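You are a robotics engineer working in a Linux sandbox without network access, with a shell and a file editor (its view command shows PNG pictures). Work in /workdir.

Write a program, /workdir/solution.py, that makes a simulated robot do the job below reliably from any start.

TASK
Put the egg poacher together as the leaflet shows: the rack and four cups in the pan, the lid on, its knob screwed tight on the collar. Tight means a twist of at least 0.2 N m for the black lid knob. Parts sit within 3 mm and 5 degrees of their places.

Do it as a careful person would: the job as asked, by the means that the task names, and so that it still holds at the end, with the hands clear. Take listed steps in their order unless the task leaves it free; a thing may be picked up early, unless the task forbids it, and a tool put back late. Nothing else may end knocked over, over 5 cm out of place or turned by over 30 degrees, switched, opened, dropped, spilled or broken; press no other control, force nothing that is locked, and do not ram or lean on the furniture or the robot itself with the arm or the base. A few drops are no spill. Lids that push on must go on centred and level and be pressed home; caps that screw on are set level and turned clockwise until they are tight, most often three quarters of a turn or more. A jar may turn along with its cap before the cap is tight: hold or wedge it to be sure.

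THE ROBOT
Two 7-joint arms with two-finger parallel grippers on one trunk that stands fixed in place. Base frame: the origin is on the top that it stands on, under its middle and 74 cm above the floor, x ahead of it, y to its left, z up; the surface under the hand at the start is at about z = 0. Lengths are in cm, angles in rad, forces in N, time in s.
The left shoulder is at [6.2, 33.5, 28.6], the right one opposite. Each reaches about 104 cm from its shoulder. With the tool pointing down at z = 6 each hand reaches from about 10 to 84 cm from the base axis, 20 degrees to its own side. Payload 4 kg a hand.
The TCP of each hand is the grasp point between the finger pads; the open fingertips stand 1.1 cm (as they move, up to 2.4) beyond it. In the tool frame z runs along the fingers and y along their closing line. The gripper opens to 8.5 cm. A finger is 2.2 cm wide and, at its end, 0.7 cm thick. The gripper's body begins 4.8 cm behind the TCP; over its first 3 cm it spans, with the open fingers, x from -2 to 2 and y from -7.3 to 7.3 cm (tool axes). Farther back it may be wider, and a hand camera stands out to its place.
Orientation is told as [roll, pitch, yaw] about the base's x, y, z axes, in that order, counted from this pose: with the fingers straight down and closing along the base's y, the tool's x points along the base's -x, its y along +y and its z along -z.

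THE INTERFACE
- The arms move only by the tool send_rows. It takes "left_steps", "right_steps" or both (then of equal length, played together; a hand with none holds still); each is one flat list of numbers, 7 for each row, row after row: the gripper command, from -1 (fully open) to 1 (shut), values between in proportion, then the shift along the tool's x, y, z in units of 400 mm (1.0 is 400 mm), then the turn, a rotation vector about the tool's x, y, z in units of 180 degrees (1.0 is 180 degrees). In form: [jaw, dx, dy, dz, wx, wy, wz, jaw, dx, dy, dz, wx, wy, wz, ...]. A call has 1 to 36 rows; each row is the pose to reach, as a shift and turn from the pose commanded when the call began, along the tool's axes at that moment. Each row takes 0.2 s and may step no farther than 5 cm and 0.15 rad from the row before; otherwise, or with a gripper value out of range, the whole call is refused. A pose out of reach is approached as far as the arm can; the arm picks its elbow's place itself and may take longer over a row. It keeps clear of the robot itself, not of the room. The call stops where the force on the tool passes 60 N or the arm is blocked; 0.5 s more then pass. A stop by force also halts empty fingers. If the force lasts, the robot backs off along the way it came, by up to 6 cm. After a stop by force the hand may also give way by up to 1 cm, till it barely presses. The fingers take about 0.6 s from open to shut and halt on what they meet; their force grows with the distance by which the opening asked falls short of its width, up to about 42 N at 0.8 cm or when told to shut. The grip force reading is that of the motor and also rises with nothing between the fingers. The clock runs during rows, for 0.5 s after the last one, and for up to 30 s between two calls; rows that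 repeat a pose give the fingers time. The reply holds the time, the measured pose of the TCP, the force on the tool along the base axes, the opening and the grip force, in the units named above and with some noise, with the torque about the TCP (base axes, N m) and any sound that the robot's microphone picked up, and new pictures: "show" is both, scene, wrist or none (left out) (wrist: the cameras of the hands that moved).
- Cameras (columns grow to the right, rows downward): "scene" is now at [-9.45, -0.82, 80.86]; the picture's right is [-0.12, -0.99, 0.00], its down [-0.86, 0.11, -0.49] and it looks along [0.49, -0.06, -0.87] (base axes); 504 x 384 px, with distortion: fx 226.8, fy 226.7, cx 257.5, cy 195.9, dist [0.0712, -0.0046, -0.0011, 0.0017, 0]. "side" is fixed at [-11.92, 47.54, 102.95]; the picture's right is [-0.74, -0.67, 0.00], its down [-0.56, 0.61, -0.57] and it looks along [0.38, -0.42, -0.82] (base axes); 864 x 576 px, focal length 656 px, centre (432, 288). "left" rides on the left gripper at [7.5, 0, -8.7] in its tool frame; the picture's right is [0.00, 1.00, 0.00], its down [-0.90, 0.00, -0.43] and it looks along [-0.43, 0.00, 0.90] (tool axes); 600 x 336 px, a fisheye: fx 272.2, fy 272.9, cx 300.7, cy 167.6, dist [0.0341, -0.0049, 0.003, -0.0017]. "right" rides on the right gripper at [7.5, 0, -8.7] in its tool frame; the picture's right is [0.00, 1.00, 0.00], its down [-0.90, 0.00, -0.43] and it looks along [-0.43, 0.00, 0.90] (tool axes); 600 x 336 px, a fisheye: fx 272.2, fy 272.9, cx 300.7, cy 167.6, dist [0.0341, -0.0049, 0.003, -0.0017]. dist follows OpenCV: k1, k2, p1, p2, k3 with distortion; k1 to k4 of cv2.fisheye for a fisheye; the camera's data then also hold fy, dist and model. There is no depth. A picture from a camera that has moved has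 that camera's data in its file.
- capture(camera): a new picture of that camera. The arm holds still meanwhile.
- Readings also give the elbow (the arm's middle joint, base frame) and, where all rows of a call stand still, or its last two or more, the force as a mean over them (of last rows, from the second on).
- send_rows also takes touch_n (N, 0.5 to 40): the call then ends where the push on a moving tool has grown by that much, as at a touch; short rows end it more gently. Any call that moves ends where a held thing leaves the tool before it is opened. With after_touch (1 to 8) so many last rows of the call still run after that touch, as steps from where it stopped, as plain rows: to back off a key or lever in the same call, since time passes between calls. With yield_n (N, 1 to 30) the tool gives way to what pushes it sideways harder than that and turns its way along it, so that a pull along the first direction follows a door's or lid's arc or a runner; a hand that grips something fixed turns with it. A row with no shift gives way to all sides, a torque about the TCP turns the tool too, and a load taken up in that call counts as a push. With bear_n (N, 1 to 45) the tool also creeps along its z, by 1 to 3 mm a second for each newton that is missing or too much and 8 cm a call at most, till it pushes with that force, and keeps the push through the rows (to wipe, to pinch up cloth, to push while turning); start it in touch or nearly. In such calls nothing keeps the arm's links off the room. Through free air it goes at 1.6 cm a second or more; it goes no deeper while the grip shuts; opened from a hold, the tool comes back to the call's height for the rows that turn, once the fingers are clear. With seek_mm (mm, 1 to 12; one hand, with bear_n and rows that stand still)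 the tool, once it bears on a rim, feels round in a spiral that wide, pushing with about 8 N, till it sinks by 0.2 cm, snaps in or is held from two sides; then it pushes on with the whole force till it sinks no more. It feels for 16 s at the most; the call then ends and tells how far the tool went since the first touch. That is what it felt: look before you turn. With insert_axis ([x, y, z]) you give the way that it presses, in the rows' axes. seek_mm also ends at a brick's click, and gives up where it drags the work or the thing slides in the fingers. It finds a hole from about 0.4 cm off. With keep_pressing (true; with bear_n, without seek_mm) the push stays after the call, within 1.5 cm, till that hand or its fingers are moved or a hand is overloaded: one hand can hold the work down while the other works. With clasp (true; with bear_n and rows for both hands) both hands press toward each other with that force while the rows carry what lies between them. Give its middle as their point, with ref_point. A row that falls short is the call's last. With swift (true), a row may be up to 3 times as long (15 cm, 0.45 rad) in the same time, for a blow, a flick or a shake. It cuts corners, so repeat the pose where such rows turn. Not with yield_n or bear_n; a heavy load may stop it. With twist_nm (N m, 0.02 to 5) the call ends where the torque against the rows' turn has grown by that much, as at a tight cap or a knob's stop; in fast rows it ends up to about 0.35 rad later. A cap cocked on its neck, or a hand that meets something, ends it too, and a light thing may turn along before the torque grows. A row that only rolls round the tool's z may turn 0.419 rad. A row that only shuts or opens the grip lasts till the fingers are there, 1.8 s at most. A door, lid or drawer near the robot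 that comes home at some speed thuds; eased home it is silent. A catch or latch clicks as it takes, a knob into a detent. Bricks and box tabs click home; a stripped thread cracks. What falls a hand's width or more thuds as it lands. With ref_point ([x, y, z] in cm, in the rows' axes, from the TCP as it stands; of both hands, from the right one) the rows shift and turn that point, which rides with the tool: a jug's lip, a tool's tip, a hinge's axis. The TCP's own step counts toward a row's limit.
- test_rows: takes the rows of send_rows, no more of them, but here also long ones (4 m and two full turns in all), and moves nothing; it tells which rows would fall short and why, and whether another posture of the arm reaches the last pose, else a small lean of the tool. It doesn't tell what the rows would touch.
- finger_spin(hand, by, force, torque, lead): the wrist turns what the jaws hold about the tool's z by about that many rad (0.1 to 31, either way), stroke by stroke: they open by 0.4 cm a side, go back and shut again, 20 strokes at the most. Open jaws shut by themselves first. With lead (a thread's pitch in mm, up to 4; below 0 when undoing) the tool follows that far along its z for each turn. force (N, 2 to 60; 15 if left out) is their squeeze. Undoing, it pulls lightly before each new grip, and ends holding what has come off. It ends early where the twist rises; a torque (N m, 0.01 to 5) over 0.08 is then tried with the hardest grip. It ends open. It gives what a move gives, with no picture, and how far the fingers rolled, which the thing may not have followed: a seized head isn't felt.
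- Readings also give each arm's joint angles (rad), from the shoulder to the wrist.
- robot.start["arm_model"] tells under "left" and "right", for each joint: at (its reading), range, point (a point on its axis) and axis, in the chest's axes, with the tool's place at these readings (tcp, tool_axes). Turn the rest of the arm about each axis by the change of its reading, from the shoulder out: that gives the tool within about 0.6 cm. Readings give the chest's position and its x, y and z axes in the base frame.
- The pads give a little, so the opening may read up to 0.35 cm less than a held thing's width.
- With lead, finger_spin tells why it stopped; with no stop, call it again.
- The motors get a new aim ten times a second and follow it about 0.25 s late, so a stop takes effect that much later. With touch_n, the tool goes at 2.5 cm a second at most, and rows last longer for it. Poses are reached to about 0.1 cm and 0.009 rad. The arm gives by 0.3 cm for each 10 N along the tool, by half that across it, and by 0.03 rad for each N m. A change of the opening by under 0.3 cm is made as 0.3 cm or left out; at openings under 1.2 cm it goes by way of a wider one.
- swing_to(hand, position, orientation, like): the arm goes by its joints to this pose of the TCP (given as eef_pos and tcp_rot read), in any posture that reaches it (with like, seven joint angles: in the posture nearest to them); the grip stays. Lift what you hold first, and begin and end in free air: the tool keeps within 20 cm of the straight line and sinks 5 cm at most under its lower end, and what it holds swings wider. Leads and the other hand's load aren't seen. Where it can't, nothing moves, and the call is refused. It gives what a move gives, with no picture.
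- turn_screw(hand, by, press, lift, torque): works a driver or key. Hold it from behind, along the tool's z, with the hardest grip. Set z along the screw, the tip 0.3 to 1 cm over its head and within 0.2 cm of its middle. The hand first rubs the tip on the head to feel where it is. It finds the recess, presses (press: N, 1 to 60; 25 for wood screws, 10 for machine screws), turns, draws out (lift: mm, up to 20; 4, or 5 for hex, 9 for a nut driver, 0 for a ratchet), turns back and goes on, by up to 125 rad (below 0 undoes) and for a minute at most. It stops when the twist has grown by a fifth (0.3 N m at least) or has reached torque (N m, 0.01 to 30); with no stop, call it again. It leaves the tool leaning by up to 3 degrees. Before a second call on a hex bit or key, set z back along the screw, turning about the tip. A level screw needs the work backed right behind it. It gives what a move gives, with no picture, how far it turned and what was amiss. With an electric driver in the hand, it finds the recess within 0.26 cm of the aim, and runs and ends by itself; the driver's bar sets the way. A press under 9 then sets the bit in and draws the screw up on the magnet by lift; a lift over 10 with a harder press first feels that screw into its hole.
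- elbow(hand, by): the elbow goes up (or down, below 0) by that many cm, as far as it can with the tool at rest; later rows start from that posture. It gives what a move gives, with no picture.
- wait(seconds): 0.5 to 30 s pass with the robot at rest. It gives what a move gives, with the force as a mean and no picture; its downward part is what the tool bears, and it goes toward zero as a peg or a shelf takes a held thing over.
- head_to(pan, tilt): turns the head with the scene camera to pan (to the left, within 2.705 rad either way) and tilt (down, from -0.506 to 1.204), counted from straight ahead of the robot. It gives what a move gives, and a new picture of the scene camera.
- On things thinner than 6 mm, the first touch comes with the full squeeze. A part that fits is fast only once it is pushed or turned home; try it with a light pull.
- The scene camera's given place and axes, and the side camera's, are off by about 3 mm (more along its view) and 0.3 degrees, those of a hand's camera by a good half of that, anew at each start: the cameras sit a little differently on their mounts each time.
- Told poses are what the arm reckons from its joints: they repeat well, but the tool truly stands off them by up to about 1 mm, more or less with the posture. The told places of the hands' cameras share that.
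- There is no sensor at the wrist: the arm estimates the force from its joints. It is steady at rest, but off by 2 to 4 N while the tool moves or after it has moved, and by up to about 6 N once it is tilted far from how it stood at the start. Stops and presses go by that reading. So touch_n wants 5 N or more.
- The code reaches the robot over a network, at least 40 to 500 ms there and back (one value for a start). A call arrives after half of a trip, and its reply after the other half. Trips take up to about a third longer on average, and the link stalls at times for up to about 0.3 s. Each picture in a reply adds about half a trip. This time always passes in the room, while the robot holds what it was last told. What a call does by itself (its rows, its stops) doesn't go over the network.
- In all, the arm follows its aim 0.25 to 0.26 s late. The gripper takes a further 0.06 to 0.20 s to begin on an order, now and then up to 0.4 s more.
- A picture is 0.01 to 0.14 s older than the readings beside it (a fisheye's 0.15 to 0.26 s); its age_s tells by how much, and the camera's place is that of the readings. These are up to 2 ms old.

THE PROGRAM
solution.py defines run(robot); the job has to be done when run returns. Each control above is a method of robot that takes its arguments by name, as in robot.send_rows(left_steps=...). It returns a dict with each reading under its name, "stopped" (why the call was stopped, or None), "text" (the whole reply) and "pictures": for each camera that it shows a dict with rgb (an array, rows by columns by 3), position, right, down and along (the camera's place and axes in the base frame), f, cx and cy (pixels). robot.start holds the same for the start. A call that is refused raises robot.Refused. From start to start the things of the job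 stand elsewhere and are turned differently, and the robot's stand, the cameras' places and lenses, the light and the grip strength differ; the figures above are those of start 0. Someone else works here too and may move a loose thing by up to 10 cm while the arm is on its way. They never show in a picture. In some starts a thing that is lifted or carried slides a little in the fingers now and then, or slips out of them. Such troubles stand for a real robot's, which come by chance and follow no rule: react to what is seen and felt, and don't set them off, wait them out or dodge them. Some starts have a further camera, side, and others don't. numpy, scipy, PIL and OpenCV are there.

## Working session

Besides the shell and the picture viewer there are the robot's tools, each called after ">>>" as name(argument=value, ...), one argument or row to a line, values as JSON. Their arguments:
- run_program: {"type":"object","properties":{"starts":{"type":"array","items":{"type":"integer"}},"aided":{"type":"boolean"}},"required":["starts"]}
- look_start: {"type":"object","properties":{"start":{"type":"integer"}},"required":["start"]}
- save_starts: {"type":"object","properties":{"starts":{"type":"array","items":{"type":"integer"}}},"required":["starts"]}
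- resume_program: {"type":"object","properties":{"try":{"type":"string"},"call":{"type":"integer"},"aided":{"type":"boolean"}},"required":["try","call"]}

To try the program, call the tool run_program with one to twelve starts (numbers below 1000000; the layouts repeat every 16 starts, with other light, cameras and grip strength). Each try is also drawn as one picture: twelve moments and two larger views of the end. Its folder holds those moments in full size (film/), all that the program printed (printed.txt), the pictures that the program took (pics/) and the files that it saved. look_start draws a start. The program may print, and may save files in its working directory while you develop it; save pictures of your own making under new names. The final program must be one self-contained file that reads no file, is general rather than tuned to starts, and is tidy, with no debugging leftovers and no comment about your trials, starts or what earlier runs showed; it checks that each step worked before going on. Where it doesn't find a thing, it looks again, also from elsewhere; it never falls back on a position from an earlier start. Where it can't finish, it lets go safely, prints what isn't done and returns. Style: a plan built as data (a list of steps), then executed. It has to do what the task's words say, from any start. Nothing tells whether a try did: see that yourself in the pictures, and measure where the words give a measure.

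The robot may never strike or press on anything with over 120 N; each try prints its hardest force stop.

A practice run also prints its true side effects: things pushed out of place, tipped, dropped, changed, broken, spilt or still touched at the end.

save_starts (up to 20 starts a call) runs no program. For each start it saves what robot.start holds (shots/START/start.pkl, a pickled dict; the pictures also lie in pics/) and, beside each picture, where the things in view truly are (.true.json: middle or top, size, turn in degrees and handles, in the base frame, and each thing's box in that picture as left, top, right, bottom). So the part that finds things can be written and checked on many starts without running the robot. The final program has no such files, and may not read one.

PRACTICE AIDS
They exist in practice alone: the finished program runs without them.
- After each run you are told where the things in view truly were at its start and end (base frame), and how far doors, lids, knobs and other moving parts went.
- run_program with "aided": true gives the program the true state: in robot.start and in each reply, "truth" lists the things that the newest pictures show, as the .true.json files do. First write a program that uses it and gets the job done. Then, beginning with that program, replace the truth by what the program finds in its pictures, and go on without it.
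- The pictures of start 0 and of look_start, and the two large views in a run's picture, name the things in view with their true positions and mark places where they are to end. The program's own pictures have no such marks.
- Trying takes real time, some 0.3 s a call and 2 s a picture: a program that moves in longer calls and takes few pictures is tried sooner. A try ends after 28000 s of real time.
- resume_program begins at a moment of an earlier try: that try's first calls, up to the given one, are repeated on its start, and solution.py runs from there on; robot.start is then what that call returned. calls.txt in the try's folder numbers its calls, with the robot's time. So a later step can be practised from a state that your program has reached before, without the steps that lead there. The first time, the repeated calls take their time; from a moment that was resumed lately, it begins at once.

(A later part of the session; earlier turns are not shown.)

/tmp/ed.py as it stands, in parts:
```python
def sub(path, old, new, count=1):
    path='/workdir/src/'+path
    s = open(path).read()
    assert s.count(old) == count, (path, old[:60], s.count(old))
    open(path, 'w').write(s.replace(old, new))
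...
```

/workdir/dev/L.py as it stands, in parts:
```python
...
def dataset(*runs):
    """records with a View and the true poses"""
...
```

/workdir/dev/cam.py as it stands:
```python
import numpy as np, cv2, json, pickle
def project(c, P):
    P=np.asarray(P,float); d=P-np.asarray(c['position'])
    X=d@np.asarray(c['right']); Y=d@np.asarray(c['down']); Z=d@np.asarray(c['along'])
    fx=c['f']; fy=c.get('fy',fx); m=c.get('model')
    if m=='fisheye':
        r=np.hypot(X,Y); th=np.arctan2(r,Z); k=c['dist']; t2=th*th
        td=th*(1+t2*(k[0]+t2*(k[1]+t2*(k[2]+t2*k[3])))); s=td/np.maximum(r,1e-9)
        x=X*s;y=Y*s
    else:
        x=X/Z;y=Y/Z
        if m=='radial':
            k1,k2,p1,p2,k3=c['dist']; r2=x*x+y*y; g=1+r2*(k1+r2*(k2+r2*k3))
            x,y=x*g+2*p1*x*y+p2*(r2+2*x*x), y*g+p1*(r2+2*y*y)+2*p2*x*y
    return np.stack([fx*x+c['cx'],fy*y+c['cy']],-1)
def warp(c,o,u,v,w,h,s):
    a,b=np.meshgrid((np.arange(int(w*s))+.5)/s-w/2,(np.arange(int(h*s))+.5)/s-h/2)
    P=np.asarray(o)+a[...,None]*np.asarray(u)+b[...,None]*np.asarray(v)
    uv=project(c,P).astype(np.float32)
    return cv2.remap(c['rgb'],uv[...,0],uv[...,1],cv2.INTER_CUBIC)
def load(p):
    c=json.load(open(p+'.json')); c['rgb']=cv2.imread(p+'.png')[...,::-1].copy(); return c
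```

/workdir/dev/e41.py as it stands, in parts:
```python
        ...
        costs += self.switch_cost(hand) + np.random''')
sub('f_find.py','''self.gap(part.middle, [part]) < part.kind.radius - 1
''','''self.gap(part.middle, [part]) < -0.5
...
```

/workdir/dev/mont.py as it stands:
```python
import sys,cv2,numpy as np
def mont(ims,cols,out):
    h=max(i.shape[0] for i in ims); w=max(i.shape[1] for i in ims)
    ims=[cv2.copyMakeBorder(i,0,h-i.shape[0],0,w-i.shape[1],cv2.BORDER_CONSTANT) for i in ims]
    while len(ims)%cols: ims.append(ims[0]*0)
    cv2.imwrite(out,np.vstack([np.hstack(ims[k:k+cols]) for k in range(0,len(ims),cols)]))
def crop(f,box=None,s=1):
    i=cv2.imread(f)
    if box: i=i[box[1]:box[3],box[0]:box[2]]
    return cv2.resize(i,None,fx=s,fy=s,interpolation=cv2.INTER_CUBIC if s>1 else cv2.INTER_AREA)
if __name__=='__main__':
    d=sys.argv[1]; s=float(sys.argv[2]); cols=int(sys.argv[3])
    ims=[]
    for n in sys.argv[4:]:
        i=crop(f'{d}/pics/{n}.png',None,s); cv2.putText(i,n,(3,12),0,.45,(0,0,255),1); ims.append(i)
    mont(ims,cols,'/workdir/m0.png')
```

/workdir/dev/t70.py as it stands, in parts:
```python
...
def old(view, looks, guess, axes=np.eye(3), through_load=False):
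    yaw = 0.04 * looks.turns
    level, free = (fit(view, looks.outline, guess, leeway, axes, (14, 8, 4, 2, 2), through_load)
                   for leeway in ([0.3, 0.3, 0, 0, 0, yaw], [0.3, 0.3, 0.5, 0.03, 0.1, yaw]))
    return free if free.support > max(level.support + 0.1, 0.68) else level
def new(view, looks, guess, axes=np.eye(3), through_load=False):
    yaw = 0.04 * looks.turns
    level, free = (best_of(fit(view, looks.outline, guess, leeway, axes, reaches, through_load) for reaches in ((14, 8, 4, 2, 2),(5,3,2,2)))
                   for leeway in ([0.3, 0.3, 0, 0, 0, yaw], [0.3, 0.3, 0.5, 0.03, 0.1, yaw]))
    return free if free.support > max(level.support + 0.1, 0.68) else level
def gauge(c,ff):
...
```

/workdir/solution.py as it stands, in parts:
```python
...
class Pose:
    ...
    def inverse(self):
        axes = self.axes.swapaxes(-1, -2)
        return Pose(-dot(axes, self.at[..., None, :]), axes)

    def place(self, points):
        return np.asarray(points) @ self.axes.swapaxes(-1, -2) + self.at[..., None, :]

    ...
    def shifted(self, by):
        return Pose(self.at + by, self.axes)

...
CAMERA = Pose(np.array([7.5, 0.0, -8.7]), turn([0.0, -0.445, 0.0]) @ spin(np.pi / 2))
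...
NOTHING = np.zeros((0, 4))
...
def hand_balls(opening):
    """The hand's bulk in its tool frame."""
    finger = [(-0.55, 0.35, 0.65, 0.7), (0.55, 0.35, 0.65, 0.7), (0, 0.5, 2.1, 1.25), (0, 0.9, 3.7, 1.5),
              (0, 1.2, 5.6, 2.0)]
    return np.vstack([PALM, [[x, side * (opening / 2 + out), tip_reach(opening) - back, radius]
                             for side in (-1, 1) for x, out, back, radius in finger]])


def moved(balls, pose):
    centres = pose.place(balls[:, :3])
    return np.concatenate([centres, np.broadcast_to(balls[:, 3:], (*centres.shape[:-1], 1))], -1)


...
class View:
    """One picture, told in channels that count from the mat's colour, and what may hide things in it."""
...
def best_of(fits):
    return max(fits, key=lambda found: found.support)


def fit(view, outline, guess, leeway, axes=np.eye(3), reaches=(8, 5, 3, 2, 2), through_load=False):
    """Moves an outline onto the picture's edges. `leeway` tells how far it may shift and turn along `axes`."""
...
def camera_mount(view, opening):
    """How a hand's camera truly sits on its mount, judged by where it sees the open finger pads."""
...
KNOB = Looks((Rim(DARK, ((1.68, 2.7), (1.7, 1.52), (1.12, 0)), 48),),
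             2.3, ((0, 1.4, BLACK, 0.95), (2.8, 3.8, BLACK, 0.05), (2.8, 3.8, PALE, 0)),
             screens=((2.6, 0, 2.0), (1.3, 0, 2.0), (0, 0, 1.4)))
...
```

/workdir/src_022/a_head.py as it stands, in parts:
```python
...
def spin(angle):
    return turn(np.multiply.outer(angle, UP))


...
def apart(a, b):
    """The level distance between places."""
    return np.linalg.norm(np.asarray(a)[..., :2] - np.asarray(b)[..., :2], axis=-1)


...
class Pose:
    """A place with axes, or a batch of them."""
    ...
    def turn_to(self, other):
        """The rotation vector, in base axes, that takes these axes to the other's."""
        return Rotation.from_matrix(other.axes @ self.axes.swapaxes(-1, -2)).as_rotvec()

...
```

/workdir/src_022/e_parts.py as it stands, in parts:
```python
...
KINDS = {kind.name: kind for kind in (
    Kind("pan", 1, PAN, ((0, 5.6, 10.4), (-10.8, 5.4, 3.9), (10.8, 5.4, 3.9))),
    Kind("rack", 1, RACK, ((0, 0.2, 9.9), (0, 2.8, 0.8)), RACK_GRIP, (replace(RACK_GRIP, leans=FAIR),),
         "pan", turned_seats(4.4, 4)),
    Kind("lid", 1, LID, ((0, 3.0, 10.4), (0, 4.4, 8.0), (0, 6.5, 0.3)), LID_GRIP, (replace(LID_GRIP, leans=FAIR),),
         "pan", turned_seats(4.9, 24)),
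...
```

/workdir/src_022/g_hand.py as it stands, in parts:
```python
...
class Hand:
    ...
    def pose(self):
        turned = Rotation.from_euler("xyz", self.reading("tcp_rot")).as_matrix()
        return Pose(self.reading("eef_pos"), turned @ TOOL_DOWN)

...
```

```bash
cd /workdir/dev; cat t40.py t41.py t48.py t50.py | cut -c1-260; grep -h "confirm" ../runs/02[012]*/log.txt | awk '{print $2}' | sort | uniq -c; grep -h "askew\|not to be seen" ../runs/0[12]*/log.txt | sort | uniq -c
```

```text
from L import *
def load_conf(what):
    for c in pickle.load(open('conf.pkl','rb')):
      if c['what']==what:
        v=View({**c['pic'],'rgb':cv2.imdecode(c['pic']['rgb'],1)},c['balls']); v.eye=Pose(c['eye'],v.eye.axes)
        if c['held']: v.held=Part(KINDS[c['kind']],Pose(*c['held']))
        yield c,v
if __name__=='__main__':
  R={}; rng=np.random.default_rng(0)
  for c,v in load_conf('confirm'):
    for k in range(3):
        p=Pose(c['at']+rng.normal(0,.09,3),spin(c['yaw'])); f=fit_free(v,KINDS[c['kind']].looks,p)
        x=(f.support,np.linalg.norm(f.pose.at-p.at),np.linalg.norm(p.turn_to(f.pose))); R.setdefault(c['kind'],[]).append(x)
        if x[0]<.55 or x[1]>.45 or x[2]>.07: print(c['run'],c['n'],c['kind'],c['at'],c['tilt'],np.round(x,2),f.pose.at-p.at)
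  for k,x in R.items(): print(k,len(x),np.percentile(x,[0,5,50,95,100],axis=0).T.round(2).tolist())
from t40 import *
R={}
for c,v in load_conf('gauge'):
    if not v.held: continue
    L=KINDS[c['kind']].looks; ax=c['tool'][1]; p=v.held.pose
    f=fit_free(v,L,p,ax,True)
    g=best_of(fit_free(v,L,p.shifted(s*ax[:,0]),ax,True) for s in(0,-.8,.8,-1.6,1.6))
    x=(f.support,apart(f.pose.at,c['at']),g.support,apart(g.pose.at,c['at'])); R.setdefault(c['kind'],[]).append(x)
    if x[0]<.55 or x[1]>.35 or x[3]>.35: print(c['run'],c['n'],c['kind'],c['at'],c['tilt'],np.round(x,2))
for k,x in R.items(): print(k,len(x),np.percentile(x,[0,5,50,95,100],axis=0).T.round(2).tolist())
# accuracy of the cup's yaw as read on its seat
from L import *
from multiprocessing import Pool
def one(run):
    out=[]
    for r in dataset(run):
        n=sum(t[0]=='confirm' for t in r['tags'])
        for _,_,p in cases([r],'cup',('confirm',)):
            if abs(p.at[2]-2.1)>.3: continue
            v=r['view']; v.held=None
            f=fit_free(v,CUP,p); g=facing([v],CUP,f.pose)
            out.append((n,np.degrees(wrap(g.yaw-p.yaw))))
    return out
runs=[p.split('/')[-1] for p in sorted(glob.glob('/workdir/runs/01[78]_*'))]
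O=np.array(sum(Pool(8).map(one,runs),[]))
for n in (1,4):
    e=O[O[:,0]==n,1]; print(n,len(e),np.sort(e.round(0)).astype(int).tolist())
# how far confirm's fits lie from the seats
from L import *
import re
from multiprocessing import Pool
def one(run):
    out=[]; D={r['n']:r for r in dataset(run)}; n=0; ns=sorted(D)
    for l in open(f'/workdir/runs/{run}/log.txt'):
        m=re.match(r'(\d+) ',l)
        if m: n=int(m.group(1))
        m=re.match(r' +confirm (\w+) \[(.*?)\] NOT',l)
        if m:
            r=D[[k for k in ns if k>n][0]]; v=r['view']; v.held=None; K=KINDS[m.group(1)]; at=np.array(m.group(2).split(),float)
            p=Pose(at)
            if K.name=='rack': p=facing([v],K.looks,p)
            lv,fr=(fit(v,K.looks.outline,p,lw,np.eye(3),(14,8,4,2,2)) for lw in ([.3,.3,0,0,0,.04*K.looks.turns],[.3,.3,.5,.03,.1,.04*K.looks.turns]))
            f=fit_free(v,K.looks,p)
            out.append((run[-3:],K.name,np.linalg.norm(v.eye.at-at),lv.support,fr.support,f.support,np.linalg.norm(f.pose.at-at),f.pose.tilt,fr.pose.at[2]-at[2],fr.pose.tilt))
    return out
runs=[p.split('/')[-1] for p in sorted(glob.glob('/workdir/runs/019_*'))]
O=sum(Pool(2).map(one,runs),[])
for k in KINDS:
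    A=np.array([o[2:] for o in O if o[1]==k])
    if len(A): print(k,len(A),'min support',np.sort(A[:,3])[:5],'max off',np.sort(A[:,4])[-5:],'max tilt',np.sort(A[:,5])[-4:])
for o in O:
    if o[5]<.72 or o[6]>.45 or o[7]>.04: print(o[:2],np.array(o[2:]))
     24 collar
    320 cup
     17 knob
     36 lid
     36 rack
      2 !!!!! SETBACK the collar sits askew
      4 !!!!! SETBACK the cup sits askew
```

```bash
cd /workdir/dev; export OMP_NUM_THREADS=1 OPENBLAS_NUM_THREADS=1; sed -n 30,80p L.py | cut -c1-240
cat > t71.py <<'EOF'
from t70 import *
from multiprocessing import Pool
import os
SEAT=dict(rack=4.4,cup=2.1,lid=4.9,collar=9.3,knob=10.6)
def one(run):
    out=[]; rng=np.random.default_rng(0)
    for r in dataset(run):
        for t in r['tags']:
            if t[0]!='confirm': continue
            k=KINDS[t[1]]; v=r['view']; v.held=None
            tr=min([u for u in r['truth'] if u['name'].split()[-1]==k.name and ('poach' in u['name'] or ' lid ' in u['name'])],key=lambda u:apart(u['centre'],t[2]))
            p=Pose(np.array([*(t[2][:2]+rng.normal(0,.1,2)),SEAT[k.name]]),spin(t[3])); row=[]
            for ff in (old,new):
                f=ff(v,k.looks,p); x=(f.support,apart(f.pose.at,p.at),f.pose.at[2]-p.at[2],np.linalg.norm(p.turn_to(f.pose)))
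                row.append((x[0]>=.5 and x[1]<=.6 and x[2]<=.75 and x[3]<=.08,*x))
            out.append((run,r['n'],k.name,tr['tilt'],round(t[2][2]-p.at[2],2),np.array(row,float)))
    return out
runs=[p.split('/')[-1] for p in sorted(glob.glob('/workdir/runs/01[678]_*')+glob.glob('/workdir/runs/02[012]_*')) if os.path.exists(p+'/rec.pkl')]
O=sum(Pool(2).map(one,runs),[]); print(len(O))
for o in O:
    if not o[5][:,0].all() or o[3]>4 or abs(o[4])>.35: print(*o[:5],o[5][0],o[5][1])
EOF
time python3 t71.py
```

```text
    for p,oo,ff in zip(px,o,f): cv2.circle(im,tuple(np.round((p-lo)*scale*16).astype(int).tolist()),20,(0,255,0) if ff and abs(oo)<1.2 else (0,0,255),-1,cv2.LINE_AA,4)
    return im
def dataset(*runs):
    """records with a View and the true poses"""
    out=[]
    for run in runs:
        R=records(run); A=arms(R[0]['state'])
        mount={h:best_of([camera_mount(View(r['pic'],NOTHING),r['state'][h+'_gripper_width']) for r in R if r['cam']==h and r['state'][h+'_gripper_width']>8.3][:4]).pose for h in SIDES}
        for r in R[4:]:
            st=r['state']; B=[MAST]
            for h in SIDES: B+=[A[h].base,*(b[0] for b in A[h].balls(np.array([st[h+'_joint angles']]),hand_balls(st[h+'_gripper_width'])))]
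            v=r['view']=View(r['pic'],np.vstack(B),mount.get(r['cam']) or Pose(np.zeros(3)))
            r['true']=[(t['name'].split()[-1],t) for t in r['truth'] or () if t['name'].split()[-1] in KINDS and ('poach' in t['name'] or ' lid ' in t['name'])]
            if r['cam'] in r['loads']:
                k,at,ax=r['loads'][r['cam']]; v.held=Part(KINDS[k],tool_of(st,r['cam'])@Pose(at,ax).inverse())
            out.append(r)
    return out
def cases(D,kind,what=('track','gauge','confirm')):
    for r in D:
        for t in r['tags']:
            if t[0] in what and t[1]==kind: yield r,t[0],Pose(np.array(t[2]),spin(t[3]))
def crop(r,at,half,size=450,gamma=.7):
    v=r['view']; c=v.project(np.array([at]))[0]; d=np.linalg.norm(at-v.eye.at); h=half/d*v.camera['f']; s=size/2/h
    im=np.ascontiguousarray(np.asarray(v.camera['rgb'])[...,::-1]); im=(255*(im/255.)**gamma).astype('uint8')
    M=np.array([[s,0,size/2-c[0]*s],[0,s,size/2-c[1]*s]])
    return cv2.warpAffine(im,M,(size,size),flags=cv2.INTER_CUBIC),lambda P:np.round((v.project(np.array(P,float))*s+M[:,2])).astype(int)
def start_views(s):
    st=start(s); A=arms(st); B=[MAST]
    for h in SIDES: B+=[A[h].base,*(b[0] for b in A[h].balls(np.array([st[h+'_joint angles']]),hand_balls(st[h+'_gripper_width'])))]
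    return {c:View(p,np.vstack(B)) for c,p in st['pictures'].items()}
def true_room(T):
    lf=[t for t in T if t['kind']=='leaflet'][0]['centre']
    return Room(lf[1]-60,lf[1]+60,-8,lf[0]+12,np.array([lf[0]-9.65,lf[1],0]))
def loc_case(c):
    """layout, part, views and the true stray thing of a recorded locate case"""
    views=[]
    for pic,balls,at in c['views']:
        v=View({**pic,'rgb':cv2.imdecode(pic['rgb'],1)},balls); v.eye=Pose(at,v.eye.axes); views.append(v)
    lay=Layout(None,MAST)
    for k,at,ax,state,me in c['parts']:
        lay.parts.append(Part(KINDS[k],Pose(at,ax),state))
        if me: part=lay.parts[-1]
    T=[t for k,t in c['true'] if k==c['kind']]
    for p in lay.known(part.kind):
        if p is not part and T:
            d=[np.linalg.norm(t['centre']-p.pose.place([p.kind.top/2*UP])[0]) for t in T]
            if min(d)<1.5: T.pop(int(np.argmin(d)))
    return lay,part,views,(T[0] if T else None)
826
017_start76 430 collar 180 0.05 [0.   0.81 0.16 0.6  0.12] [0.   0.81 0.16 0.6  0.12]
real	4m48.113s
user	8m41.158s
sys	0m21.471s
```

```bash
cd /workdir/dev; export OMP_NUM_THREADS=1 OPENBLAS_NUM_THREADS=1
cat > e42.py <<'EOF'
from ed import *
sub('f_find.py','''    level, free = (fit(view, looks.outline, guess, leeway, axes, (14, 8, 4, 2, 2), through_load)
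''','''    level, free = (best_of(fit(view, looks.outline, guess, leeway, axes, reaches, through_load)
                           for reaches in ((14, 8, 4, 2, 2), (5, 3, 2, 2)))
''')
EOF
python3 e42.py
cat > t72.py <<'EOF'
from t70 import *
d='/workdir/runs/023_start155/pics/'
def pic(f):
    p=json.load(open(f[:-4]+'.json')); p['rgb']=cv2.imread(f)[...,::-1]; return p
mount=camera_mount(View(pic(d+'024_right.png'),NOTHING),8.52).pose
p=pic(d+'300_right.png'); tool=View(p,NOTHING).eye@CAMERA.inverse(); v=View(p,moved(hand_balls(3.55),tool),mount)
for own in ([.21,-.02,2.67],[.1,-.02,2.87],[.15,0,2.78]):
  g=Pose(tool.place([own])[0])
  for f in (old,fit_free):
    fits=(f(v,KNOB,g.shifted(s*tool.axes[:,0]),tool.axes,True) for s in (0,-.8,.8,-1.6,1.6)); found=next(fits)
    if found.support<.7: found=best_of([found,*fits])
    print(own,f.__name__,tool.own(found.pose.at),'%.2f %.2f'%(found.support,found.pose.tilt))
EOF
python3 t72.py; cd ..; ./build.sh; awk 'length>120' solution.py; cd dev; python3 fake.py 2 | head -1
```

```text
[0.21, -0.02, 2.67] old [ 0.19 -0.    2.67] 0.79 0.00
[0.21, -0.02, 2.67] fit_free [ 0.19 -0.    2.67] 0.79 0.00
[0.1, -0.02, 2.87] old [ 0.48 -0.01  2.2 ] 0.71 0.06
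[0.1, -0.02, 2.87] fit_free [ 0.21 -0.    2.64] 0.76 0.01
[0.15, 0, 2.78] old [ 0.13 -0.01  2.78] 0.77 0.00
[0.15, 0, 2.78] fit_free [ 0.13 -0.01  2.78] 0.77 0.00
1841 solution.py
2 The egg poacher is put together.
```

>>> run_program(
  starts=[164,165,166,167,168,169,170,171,172,173,174,175],
  aided=false,
)

```text
start 164: the program ran to its end; ended at 843 s after 456 calls; force stops 0; side effects: none; picture: runs/024_start164/film.png
truly, at the start (base frame, cm): poacher pan middle [35.4, 9.4, 2.8], turned -90.0 degrees; poacher rack middle [43.4, 36.9, 1.4], turned -70.0 degrees; poaching cup middle [15.6, 22.4, 2.3], turned -7.0 degrees; poaching cup middle [21.5, 38.2, 2.3], turned 54.0 degrees; poaching cup middle [15.9, 57.4, 2.3], turned -65.0 degrees; poaching cup middle [17.4, -1.5, 2.3], turned -31.0 degrees; glass poacher lid middle [47.9, -30.6, 3.3], turned -151.0 degrees; steel lid collar middle [16.6, -14.0, 0.5], turned 17.0 degrees; black lid knob middle [29.4, -25.0, 1.4], turned 51.0 degrees; egg poacher leaflet middle [66.8, 9.4, 13.3], turned -90.0 degrees
truly, at the end (base frame, cm): poacher pan middle [35.5, 9.5, 2.8], turned -90.0 degrees; poacher rack middle [35.5, 9.5, 5.8], turned -90.0 degrees; poaching cup middle [31.7, 5.6, 4.4], turned -135.0 degrees; poaching cup middle [31.8, 13.3, 4.4], turned 135.0 degrees; poaching cup middle [39.2, 5.7, 4.4], turned -45.0 degrees; poaching cup middle [39.3, 13.2, 4.4], turned 45.0 degrees; glass poacher lid middle [35.5, 9.6, 8.2], turned -4.0 degrees; steel lid collar middle [35.6, 9.6, 9.7], turned 75.0 degrees; black lid knob middle [35.5, 9.6, 11.6], turned 29.0 degrees
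set cup 4 into the rack: the cup has been moved
screw the knob tight: the knob did not get tight
The egg poacher is put together.

start 165: the program ran to its end; ended at 756 s after 363 calls; force stops 0; side effects: none; picture: runs/024_start165/film.png
truly, at the start (base frame, cm): poacher pan middle [38.9, 9.6, 2.8], turned -89.0 degrees; poacher rack middle [44.9, 46.1, 1.4], turned 177.0 degrees; poaching cup middle [8.5, 15.0, 2.3], turned 108.0 degrees; poaching cup middle [17.8, 35.8, 2.3], turned 118.0 degrees; poaching cup middle [26.4, 60.7, 2.3], turned 42.0 degrees; poaching cup middle [16.5, -2.2, 2.3], turned 145.0 degrees; glass poacher lid middle [38.0, -18.7, 3.3], turned -88.0 degrees; steel lid collar middle [21.7, -19.2, 0.5], turned -119.0 degrees; black lid knob middle [35.4, -34.4, 1.4], turned -108.0 degrees; egg poacher leaflet middle [66.6, 6.1, 13.3], turned -91.0 degrees
truly, at the end (base frame, cm): poacher pan middle [39.0, 9.6, 2.8], turned -89.0 degrees; poacher rack middle [39.0, 9.6, 5.8], turned -179.0 degrees; poaching cup middle [35.1, 13.4, 4.4], turned 136.0 degrees; poaching cup middle [42.8, 5.8, 4.4], turned -44.0 degrees; poaching cup middle [42.8, 13.4, 4.4], turned 45.0 degrees; poaching cup middle [35.2, 5.7, 4.4], turned -135.0 degrees; glass poacher lid middle [39.2, 9.6, 8.2], turned -86.0 degrees; steel lid collar middle [39.2, 9.7, 9.7], turned -41.0 degrees; black lid knob middle [39.2, 9.6, 11.6], turned -44.0 degrees
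set the rack into the pan: the rack has been moved
The egg poacher is put together.

start 166: the program ran to its end; ended at 972 s after 472 calls; force stops 0; side effects: none; picture: runs/024_start166/film.png
truly, at the start (base frame, cm): poacher pan middle [35.4, 4.4, 2.8], turned -90.0 degrees; poacher rack middle [43.4, 31.9, 1.4], turned -70.0 degrees; poaching cup middle [22.6, 24.5, 2.3], turned -9.0 degrees; poaching cup middle [16.1, 8.9, 2.3], turned 20.0 degrees; poaching cup middle [20.0, 38.0, 2.3], turned -162.0 degrees; poaching cup middle [9.7, -19.0, 2.3], turned -117.0 degrees; glass poacher lid middle [36.3, -37.3, 3.3], turned 167.0 degrees; steel lid collar middle [25.0, -15.7, 0.5], turned -9.0 degrees; black lid knob middle [10.9, 0.6, 1.4], turned 2.0 degrees; egg poacher leaflet middle [66.8, 4.4, 13.3], turned -90.0 degrees
truly, at the end (base frame, cm): poacher pan middle [35.4, 4.3, 2.8], turned -90.0 degrees; poacher rack middle [35.5, 4.3, 5.8], turned -90.0 degrees; poaching cup middle [39.3, 8.2, 4.4], turned 44.0 degrees; poaching cup middle [39.2, 0.5, 4.4], turned -45.0 degrees; poaching cup middle [31.9, 8.1, 4.4], turned 135.0 degrees; poaching cup middle [31.6, 0.6, 4.4], turned -136.0 degrees; glass poacher lid middle [35.5, 4.2, 8.2], turned -81.0 degrees; steel lid collar middle [35.5, 4.2, 9.7], turned 38.0 degrees; black lid knob middle [35.5, 4.2, 11.6], turned 40.0 degrees
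set cup 2 into the rack: the cup is not where it was
set cup 4 into the rack: the cup slipped out of the fingers
The egg poacher is put together.

start 167: the program ran to its end; ended at 634 s after 341 calls; force stops 0; side effects: none; picture: runs/024_start167/film.png
truly, at the start (base frame, cm): poacher pan middle [30.4, -0.6, 2.8], turned -90.0 degrees; poacher rack middle [39.2, 30.5, 1.4], turned -78.0 degrees; poaching cup middle [11.7, -6.5, 2.3], turned -156.0 degrees; poaching cup middle [21.0, 19.8, 2.3], turned 29.0 degrees; poaching cup middle [19.6, 36.4, 2.3], turned -3.0 degrees; poaching cup middle [12.9, -20.1, 2.3], turned 133.0 degrees; glass poacher lid middle [37.8, -30.7, 3.3], turned -91.0 degrees; steel lid collar middle [19.0, -37.6, 0.5], turned -96.0 degrees; black lid knob middle [23.2, -19.0, 1.4], turned -20.0 degrees; egg poacher leaflet middle [61.8, -0.6, 13.3], turned -90.0 degrees
truly, at the end (base frame, cm): poacher pan middle [30.5, -0.6, 2.8], turned -89.0 degrees; poacher rack middle [30.5, -0.7, 5.8], turned -89.0 degrees; poaching cup middle [26.7, -4.6, 4.4], turned -134.0 degrees; poaching cup middle [34.3, 3.2, 4.4], turned 45.0 degrees; poaching cup middle [34.4, -4.2, 4.4], turned -43.0 degrees; poaching cup middle [26.6, 3.2, 4.4], turned 137.0 degrees; glass poacher lid middle [30.6, -0.7, 8.2], turned -87.0 degrees; steel lid collar middle [30.6, -0.7, 9.7], turned -123.0 degrees; black lid knob middle [30.6, -0.7, 11.6], turned -14.0 degrees
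The egg poacher is put together.

start 168: the program ran to its end; ended at 690 s after 385 calls; force stops 0; side effects: none; picture: runs/024_start168/film.png
truly, at the start (base frame, cm): poacher pan middle [35.6, -0.1, 2.8], turned -91.0 degrees; poacher rack middle [48.9, 31.8, 1.4], turned 3.0 degrees; poaching cup middle [13.3, 7.0, 2.3], turned 51.0 degrees; poaching cup middle [22.7, 22.4, 2.3], turned -137.0 degrees; poaching cup middle [27.3, 38.0, 2.3], turned -31.0 degrees; poaching cup middle [14.1, -10.5, 2.3], turned 17.0 degrees; glass poacher lid middle [43.8, -27.5, 3.3], turned -87.0 degrees; steel lid collar middle [21.6, -29.2, 0.5], turned 80.0 degrees; black lid knob middle [45.4, -46.1, 1.4], turned -38.0 degrees; egg poacher leaflet middle [66.4, -1.2, 13.3], turned -90.0 degrees
truly, at the end (base frame, cm): poacher pan middle [35.8, -0.2, 2.8], turned -91.0 degrees; poacher rack middle [35.8, -0.1, 5.8], turned -1.0 degrees; poaching cup middle [32.1, 3.9, 4.4], turned 134.0 degrees; poaching cup middle [31.9, -3.8, 4.4], turned -137.0 degrees; poaching cup middle [39.6, -3.9, 4.4], turned -45.0 degrees; poaching cup middle [39.6, 3.6, 4.4], turned 44.0 degrees; glass poacher lid middle [35.9, -0.3, 8.2], turned -63.0 degrees; steel lid collar middle [35.8, -0.3, 9.7], turned 83.0 degrees; black lid knob middle [35.9, -0.3, 11.6], turned -53.0 degrees
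set the rack into the pan: the rack has been moved
set cup 2 into the rack: the cup slipped out of the fingers
The egg poacher is put together.

start 169: the program ran to its end; ended at 711 s after 382 calls; force stops 0; side effects: none; picture: runs/024_start169/film.png
truly, at the start (base frame, cm): poacher pan middle [38.4, -7.8, 2.8], turned -84.0 degrees; poacher rack middle [46.4, 31.8, 1.4], turned 136.0 degrees; poaching cup middle [17.7, -3.3, 2.3], turned 26.0 degrees; poaching cup middle [10.3, 7.2, 2.3], turned -98.0 degrees; poaching cup middle [14.1, 21.4, 2.3], turned 172.0 degrees; poaching cup middle [16.8, -21.7, 2.3], turned -25.0 degrees; glass poacher lid middle [39.2, -42.1, 3.3], turned -83.0 degrees; steel lid collar middle [23.2, -36.5, 0.5], turned -23.0 degrees; black lid knob middle [19.7, -45.1, 1.4], turned 52.0 degrees; egg poacher leaflet middle [65.2, -13.4, 13.3], turned -86.0 degrees
truly, at the end (base frame, cm): poacher pan middle [38.5, -7.8, 2.8], turned -84.0 degrees; poacher rack middle [38.5, -7.9, 5.8], turned 96.0 degrees; poaching cup middle [42.6, -11.2, 4.4], turned -39.0 degrees; poaching cup middle [34.3, -4.5, 4.4], turned 142.0 degrees; poaching cup middle [35.3, -12.0, 4.4], turned -129.0 degrees; poaching cup middle [41.9, -3.8, 4.4], turned 51.0 degrees; glass poacher lid middle [38.6, -7.8, 8.2], turned -40.0 degrees; steel lid collar middle [38.7, -7.7, 9.7], turned -25.0 degrees; black lid knob middle [38.6, -7.8, 11.6], turned 35.0 degrees
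The egg poacher is put together.

start 170: the program ran to its end; ended at 552 s after 337 calls; force stops 0; side effects: none; picture: runs/024_start170/film.png
truly, at the start (base frame, cm): poacher pan middle [35.4, -10.6, 2.8], turned -90.0 degrees; poacher rack middle [43.4, 16.9, 1.4], turned -70.0 degrees; poaching cup middle [18.6, 4.4, 2.3], turned -38.0 degrees; poaching cup middle [22.2, 17.7, 2.3], turned 42.0 degrees; poaching cup middle [21.7, 30.4, 2.3], turned -58.0 degrees; poaching cup middle [27.0, -33.4, 2.3], turned 8.0 degrees; glass poacher lid middle [44.4, -37.1, 3.3], turned -179.0 degrees; steel lid collar middle [14.2, -19.7, 0.5], turned -46.0 degrees; black lid knob middle [15.9, -27.3, 1.4], turned 76.0 degrees; egg poacher leaflet middle [67.2, -11.6, 13.3], turned -90.0 degrees
truly, at the end (base frame, cm): poacher pan middle [35.4, -10.6, 2.8], turned -90.0 degrees; poacher rack middle [35.4, -10.8, 5.8], turned -90.0 degrees; poaching cup middle [31.6, -14.3, 4.4], turned -136.0 degrees; poaching cup middle [39.2, -14.6, 4.4], turned -46.0 degrees; poaching cup middle [31.7, -6.9, 4.4], turned 135.0 degrees; poaching cup middle [39.2, -7.2, 4.4], turned 44.0 degrees; glass poacher lid middle [35.4, -10.8, 8.2], turned -39.0 degrees; steel lid collar middle [35.4, -10.9, 9.7], turned -25.0 degrees; black lid knob middle [35.4, -10.8, 11.6], turned 58.0 degrees
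The egg poacher is put together.

start 171: the program ran to its end; ended at 627 s after 373 calls; force stops 0; side effects: none; picture: runs/024_start171/film.png
truly, at the start (base frame, cm): poacher pan middle [30.4, -15.6, 2.8], turned -90.0 degrees; poacher rack middle [38.6, 14.4, 1.4], turned -77.0 degrees; poaching cup middle [5.8, -14.1, 2.3], turned -101.0 degrees; poaching cup middle [18.4, 9.2, 2.3], turned -16.0 degrees; poaching cup middle [2.8, 12.6, 2.3], turned -171.0 degrees; poaching cup middle [17.7, -39.0, 2.3], turned 159.0 degrees; glass poacher lid middle [38.1, -46.4, 3.3], turned -103.0 degrees; steel lid collar middle [16.0, -48.9, 0.5], turned 17.0 degrees; black lid knob middle [24.3, -62.4, 1.4], turned -179.0 degrees; egg poacher leaflet middle [61.8, -15.6, 13.3], turned -90.0 degrees
truly, at the end (base frame, cm): poacher pan middle [30.4, -15.7, 2.8], turned -90.0 degrees; poacher rack middle [30.4, -15.7, 5.8], turned -90.0 degrees; poaching cup middle [26.7, -19.5, 4.4], turned -136.0 degrees; poaching cup middle [34.3, -19.5, 4.4], turned -45.0 degrees; poaching cup middle [26.6, -11.9, 4.4], turned 135.0 degrees; poaching cup middle [34.3, -11.9, 4.4], turned 45.0 degrees; glass poacher lid middle [30.5, -15.8, 8.2], turned -107.0 degrees; steel lid collar middle [30.5, -15.8, 9.7], turned 27.0 degrees; black lid knob middle [30.5, -15.8, 11.6], turned -128.0 degrees
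The egg poacher is put together.

start 172: the program ran to its end; ended at 655 s after 393 calls; force stops 0; side effects: none; picture: runs/024_start172/film.png
truly, at the start (base frame, cm): poacher pan middle [35.4, 9.4, 2.8], turned -90.0 degrees; poacher rack middle [43.4, 36.9, 1.4], turned -70.0 degrees; poaching cup middle [9.2, 22.0, 2.3], turned 23.0 degrees; poaching cup middle [17.1, 37.5, 2.3], turned 179.0 degrees; poaching cup middle [28.0, 42.8, 2.3], turned -60.0 degrees; poaching cup middle [14.5, 0.9, 2.3], turned 173.0 degrees; glass poacher lid middle [43.2, -20.7, 3.3], turned -83.0 degrees; steel lid collar middle [15.5, -13.2, 0.5], turned 62.0 degrees; black lid knob middle [12.1, -22.1, 1.4], turned -100.0 degrees; egg poacher leaflet middle [66.8, 9.4, 13.3], turned -90.0 degrees
truly, at the end (base frame, cm): poacher pan middle [35.5, 9.5, 2.8], turned -90.0 degrees; poacher rack middle [35.6, 9.4, 5.8], turned -90.0 degrees; poaching cup middle [39.3, 13.3, 4.4], turned 46.0 degrees; poaching cup middle [31.7, 5.7, 4.4], turned -135.0 degrees; poaching cup middle [39.3, 5.8, 4.4], turned -44.0 degrees; poaching cup middle [31.8, 13.2, 4.4], turned 136.0 degrees; glass poacher lid middle [35.7, 9.4, 8.2], turned -15.0 degrees; steel lid collar middle [35.7, 9.4, 9.7], turned 101.0 degrees; black lid knob middle [35.7, 9.4, 11.6], turned -40.0 degrees
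set cup 2 into the rack: the cup has been moved
The egg poacher is put together.

start 173: the program ran to its end; ended at 661 s after 390 calls; force stops 0; side effects: none; picture: runs/024_start173/film.png
truly, at the start (base frame, cm): poacher pan middle [38.2, -1.0, 2.8], turned -175.0 degrees; poacher rack middle [43.4, 26.9, 1.4], turned -70.0 degrees; poaching cup middle [16.9, 8.5, 2.3], turned 13.0 degrees; poaching cup middle [23.7, 31.3, 2.3], turned 41.0 degrees; poaching cup middle [38.7, 49.6, 2.3], turned 16.0 degrees; poaching cup middle [23.0, -25.6, 2.3], turned -98.0 degrees; glass poacher lid middle [42.8, -26.5, 3.3], turned -80.0 degrees; steel lid collar middle [25.0, -34.8, 0.5], turned -105.0 degrees; black lid knob middle [17.7, -35.5, 1.4], turned 36.0 degrees; egg poacher leaflet middle [66.8, -0.6, 13.3], turned -90.0 degrees
truly, at the end (base frame, cm): poacher pan middle [38.3, -1.0, 2.8], turned -175.0 degrees; poacher rack middle [38.3, -1.2, 5.8], turned -175.0 degrees; poaching cup middle [41.8, 3.0, 4.4], turned 50.0 degrees; poaching cup middle [34.2, 2.3, 4.4], turned 139.0 degrees; poaching cup middle [42.3, -4.6, 4.4], turned -41.0 degrees; poaching cup middle [34.9, -5.2, 4.4], turned -130.0 degrees; glass poacher lid middle [38.4, -1.2, 8.2], turned -48.0 degrees; steel lid collar middle [38.4, -1.1, 9.7], turned -133.0 degrees; black lid knob middle [38.4, -1.2, 11.6], turned 102.0 degrees
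put the knob on the stud: the knob came to rest -0.7 cm off its seat's height
put the knob on the stud: the knob came to rest -0.7 cm off its seat's height
put the knob on the stud: the knob came to rest -0.7 cm off its seat's height
The egg poacher is put together.

start 174: the program ran to its end; ended at 690 s after 372 calls; force stops 0; side effects: none; picture: runs/024_start174/film.png
truly, at the start (base frame, cm): poacher pan middle [39.0, -21.5, 2.8], turned 178.0 degrees; poacher rack middle [39.4, 3.9, 1.4], turned -94.0 degrees; poaching cup middle [12.2, -15.9, 2.3], turned -34.0 degrees; poaching cup middle [13.7, 4.7, 2.3], turned 57.0 degrees; poaching cup middle [15.1, 20.4, 2.3], turned -138.0 degrees; poaching cup middle [18.4, -40.0, 2.3], turned -18.0 degrees; glass poacher lid middle [39.3, -47.8, 3.3], turned -91.0 degrees; steel lid collar middle [16.7, -64.5, 0.5], turned -24.0 degrees; black lid knob middle [32.7, -64.5, 1.4], turned -137.0 degrees; egg poacher leaflet middle [65.7, -18.9, 13.3], turned -87.0 degrees
truly, at the end (base frame, cm): poacher pan middle [39.0, -21.5, 2.8], turned 180.0 degrees; poacher rack middle [39.1, -21.6, 5.8], turned 180.0 degrees; poaching cup middle [35.3, -25.5, 4.4], turned -134.0 degrees; poaching cup middle [35.4, -17.7, 4.4], turned 134.0 degrees; poaching cup middle [42.8, -25.3, 4.4], turned -46.0 degrees; poaching cup middle [42.9, -17.7, 4.4], turned 45.0 degrees; glass poacher lid middle [39.1, -21.7, 8.2], turned 4.0 degrees; steel lid collar middle [39.1, -21.7, 9.7], turned 97.0 degrees; black lid knob middle [39.1, -21.7, 11.6], turned -84.0 degrees
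set the rack into the pan: the rack has been moved
set cup 3 into the rack: the cup slipped out of the fingers
The egg poacher is put together.

start 175: the program ran to its end; ended at 536 s after 336 calls; force stops 0; side effects: none; picture: runs/024_start175/film.png
truly, at the start (base frame, cm): poacher pan middle [36.3, -10.0, 2.8], turned -2.0 degrees; poacher rack middle [55.9, 23.2, 1.4], turned 93.0 degrees; poaching cup middle [34.9, 7.5, 2.3], turned -8.0 degrees; poaching cup middle [17.2, 8.0, 2.3], turned 6.0 degrees; poaching cup middle [11.3, 21.8, 2.3], turned -48.0 degrees; poaching cup middle [13.5, -21.7, 2.3], turned 67.0 degrees; glass poacher lid middle [44.7, -40.8, 3.3], turned -90.0 degrees; steel lid collar middle [29.0, -48.0, 0.5], turned -41.0 degrees; black lid knob middle [29.0, -41.3, 1.4], turned -164.0 degrees; egg poacher leaflet middle [66.8, -10.6, 13.3], turned -90.0 degrees
truly, at the end (base frame, cm): poacher pan middle [36.4, -10.1, 2.8], turned -2.0 degrees; poacher rack middle [36.4, -10.1, 5.8], turned 88.0 degrees; poaching cup middle [40.0, -14.0, 4.4], turned -48.0 degrees; poaching cup middle [40.4, -6.5, 4.4], turned 43.0 degrees; poaching cup middle [32.6, -13.6, 4.4], turned -137.0 degrees; poaching cup middle [32.9, -6.1, 4.4], turned 133.0 degrees; glass poacher lid middle [36.5, -10.2, 8.2], turned -31.0 degrees; steel lid collar middle [36.5, -10.2, 9.7], turned -26.0 degrees; black lid knob middle [36.5, -10.2, 11.6], turned -147.0 degrees
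The egg poacher is put together.
```

```bash
cd /workdir/runs; grep -c "off its seat" 0*/printed.txt | grep -v ":0"; grep -h "off its seat\|did not get tight" 0*/printed.txt | sort | uniq -c; grep -l "did not get tight" 0*/printed.txt; cd 024_start173; python3 -c "
import cv2,numpy as np,glob
n=sorted(glob.glob('pics/*.png'))[-16:]
ims=[]
for k in n:
    im=cv2.imread(k)[110:336,160:440]; im=cv2.resize(im,None,fx=1.3,fy=1.3,interpolation=cv2.INTER_CUBIC); cv2.putText(im,k[5:],(5,20),0,.7,(0,255,255),2); ims.append(im)
cv2.imwrite('/workdir/dev/k173.png',np.vstack([np.hstack(ims[i:i+4]) for i in (0,4,8,12)]))"; cd ../024_start164; sed -n 290,456p calls.txt | awk '{printf "%s:%s %.1f; ",$1,substr($4,1,4),$2-p; p=$2}'; ls pics | grep png | tail -6
```

```text
014_start1/printed.txt:1
014_start3/printed.txt:1
015_start56/printed.txt:1
015_start58/printed.txt:1
015_start61/printed.txt:1
015_start62/printed.txt:1
015_start64/printed.txt:1
016_start26/printed.txt:3
018_start91/printed.txt:2
019_start106/printed.txt:1
019_start109/printed.txt:1
019_start110/printed.txt:1
021_start135/printed.txt:1
023_start152/printed.txt:3
023_start155/printed.txt:1
024_start173/printed.txt:3
      1 put the knob on the stud: the knob came to rest +0.7 cm off its seat's height
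      5 put the knob on the stud: the knob came to rest -0.7 cm off its seat's height
      1 put the knob on the stud: the knob came to rest -0.8 cm off its seat's height
      9 screw the knob tight: the knob did not get tight
      1 set cup 1 into the rack: the cup came to rest +0.6 cm off its seat's height
      1 set cup 1 into the rack: the cup came to rest +0.8 cm off its seat's height
      2 set cup 2 into the rack: the cup came to rest +2.4 cm off its seat's height
      1 set cup 2 into the rack: the cup came to rest +2.5 cm off its seat's height
      1 set cup 3 into the rack: the cup came to rest +0.6 cm off its seat's height
      1 set cup 3 into the rack: the cup came to rest +0.9 cm off its seat's height
      1 set cup 3 into the rack: the cup came to rest +1.1 cm off its seat's height
      1 set cup 3 into the rack: the cup came to rest +2.2 cm off its seat's height
      1 set cup 4 into the rack: the cup came to rest +0.4 cm off its seat's height
      1 set cup 4 into the rack: the cup came to rest +0.5 cm off its seat's height
      1 set cup 4 into the rack: the cup came to rest +0.6 cm off its seat's height
      1 set cup 4 into the rack: the cup came to rest +0.7 cm off its seat's height
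      1 set cup 4 into the rack: the cup came to rest +1.5 cm off its seat's height
      1 set cup 4 into the rack: the cup came to rest +3.4 cm off its seat's height
      1 set cup 4 into the rack: the cup came to rest +3.8 cm off its seat's height
011_start0/printed.txt
011_start6/printed.txt
014_start3/printed.txt
015_start70/printed.txt
024_start164/printed.txt
290:capt 501.5; 291:send 1.3; 292:send 1.8; 293:send 2.2; 294:send 1.8; 295:wait 1.2; 296:send 5.4; 297:send 1.2; 298:wait 1.2; 299:send 3.7; 300:send 1.8; 301:wait 1.3; 302:send 5.3; 303:send 1.4; 304:wait 1.2; 305:send 3.9; 306:send 1.2; 307:wait 1.2; 308:send 5.3; 309:send 1.4; 310:wait 1.2; 311:send 4.0; 312:send 1.8; 313:wait 1.5; 314:send 5.3; 315:send 1.6; 316:wait 1.2; 317:send 3.9; 318:send 1.3; 319:wait 1.3; 320:send 5.3; 321:send 1.2; 322:wait 1.2; 323:send 4.0; 324:send 1.9; 325:wait 1.2; 326:send 5.3; 327:send 1.2; 328:wait 1.2; 329:send 4.0; 330:send 2.0; 331:wait 1.2; 332:send 5.3; 333:send 1.2; 334:wait 1.2; 335:send 4.0; 336:send 1.9; 337:wait 1.3; 338:send 4.7; 339:send 1.1; 340:wait 1.2; 341:send 1.4; 342:send 2.7; 343:send 1.9; 344:wait 1.2; 345:send 3.0; 346:send 1.3; 347:send 1.2; 348:wait 1.3; 349:send 1.1; 350:wait 1.3; 351:send 1.2; 352:wait 1.3; 353:send 1.1; 354:wait 1.3; 355:send 1.3; 356:wait 1.3; 357:send 1.7; 358:send 1.9; 359:wait 1.2; 360:send 2.8; 361:send 1.3; 362:send 1.2; 363:wait 1.2; 364:send 1.1; 365:wait 1.2; 366:send 1.2; 367:wait 1.2; 368:send 1.2; 369:wait 1.3; 370:send 1.1; 371:wait 1.2; 372:send 1.6; 373:send 1.9; 374:wait 1.2; 375:send 6.9; 376:send 1.2; 377:wait 1.2; 378:send 4.1; 379:send 1.3; 380:wait 1.3; 381:send 8.1; 382:send 1.4; 383:wait 1.2; 384:send 4.1; 385:send 1.8; 386:wait 1.3; 387:send 4.0; 388:send 1.3; 389:wait 1.3; 390:send 1.3; 391:send 2.1; 392:send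 1.3; 393:wait 1.2; 394:send 8.6; 395:send 1.3; 396:wait 1.2; 397:send 1.4; 398:send 1.3; 399:send 1.1; 400:swin 2.3; 401:swin 2.3; 402:swin 3.4; 403:swin 3.3; 404:swin 4.0; 405:send 1.2; 406:wait 1.2; 407:capt 0.3; 408:swin 8.3; 409:send 1.6; 410:send 1.2; 411:wait 1.2; 412:send 2.5; 413:send 1.4; 414:swin 3.4; 415:send 1.4; 416:wait 1.2; 417:capt 0.2; 418:send 1.3; 419:send 1.9; 420:send 2.0; 421:send 1.4; 422:wait 1.3; 423:send 8.9; 424:send 1.8; 425:wait 1.2; 426:send 1.3; 427:send 3.6; 428:send 1.2; 429:wait 1.2; 430:send 1.2; 431:send 1.3; 432:wait 1.3; 433:send 1.4; 434:send 1.4; 435:send 1.0; 436:send 1.9; 437:wait 1.2; 438:send 4.5; 439:send 1.4; 440:send 1.3; 441:send 1.1; 442:wait 1.3; 443:send 1.1; 444:wait 1.2; 445:send 1.2; 446:wait 1.2; 447:send 1.1; 448:wait 1.2; 449:send 1.2; 450:wait 1.2; 451:send 1.3; 452:send 1.4; 453:send 0.9; 454:swin 2.6; 455:swin 4.7; 456:swin 4.3; 304_left.png
309_left.png
317_left.png
329_right.png
453_right.png
464_left.png
```

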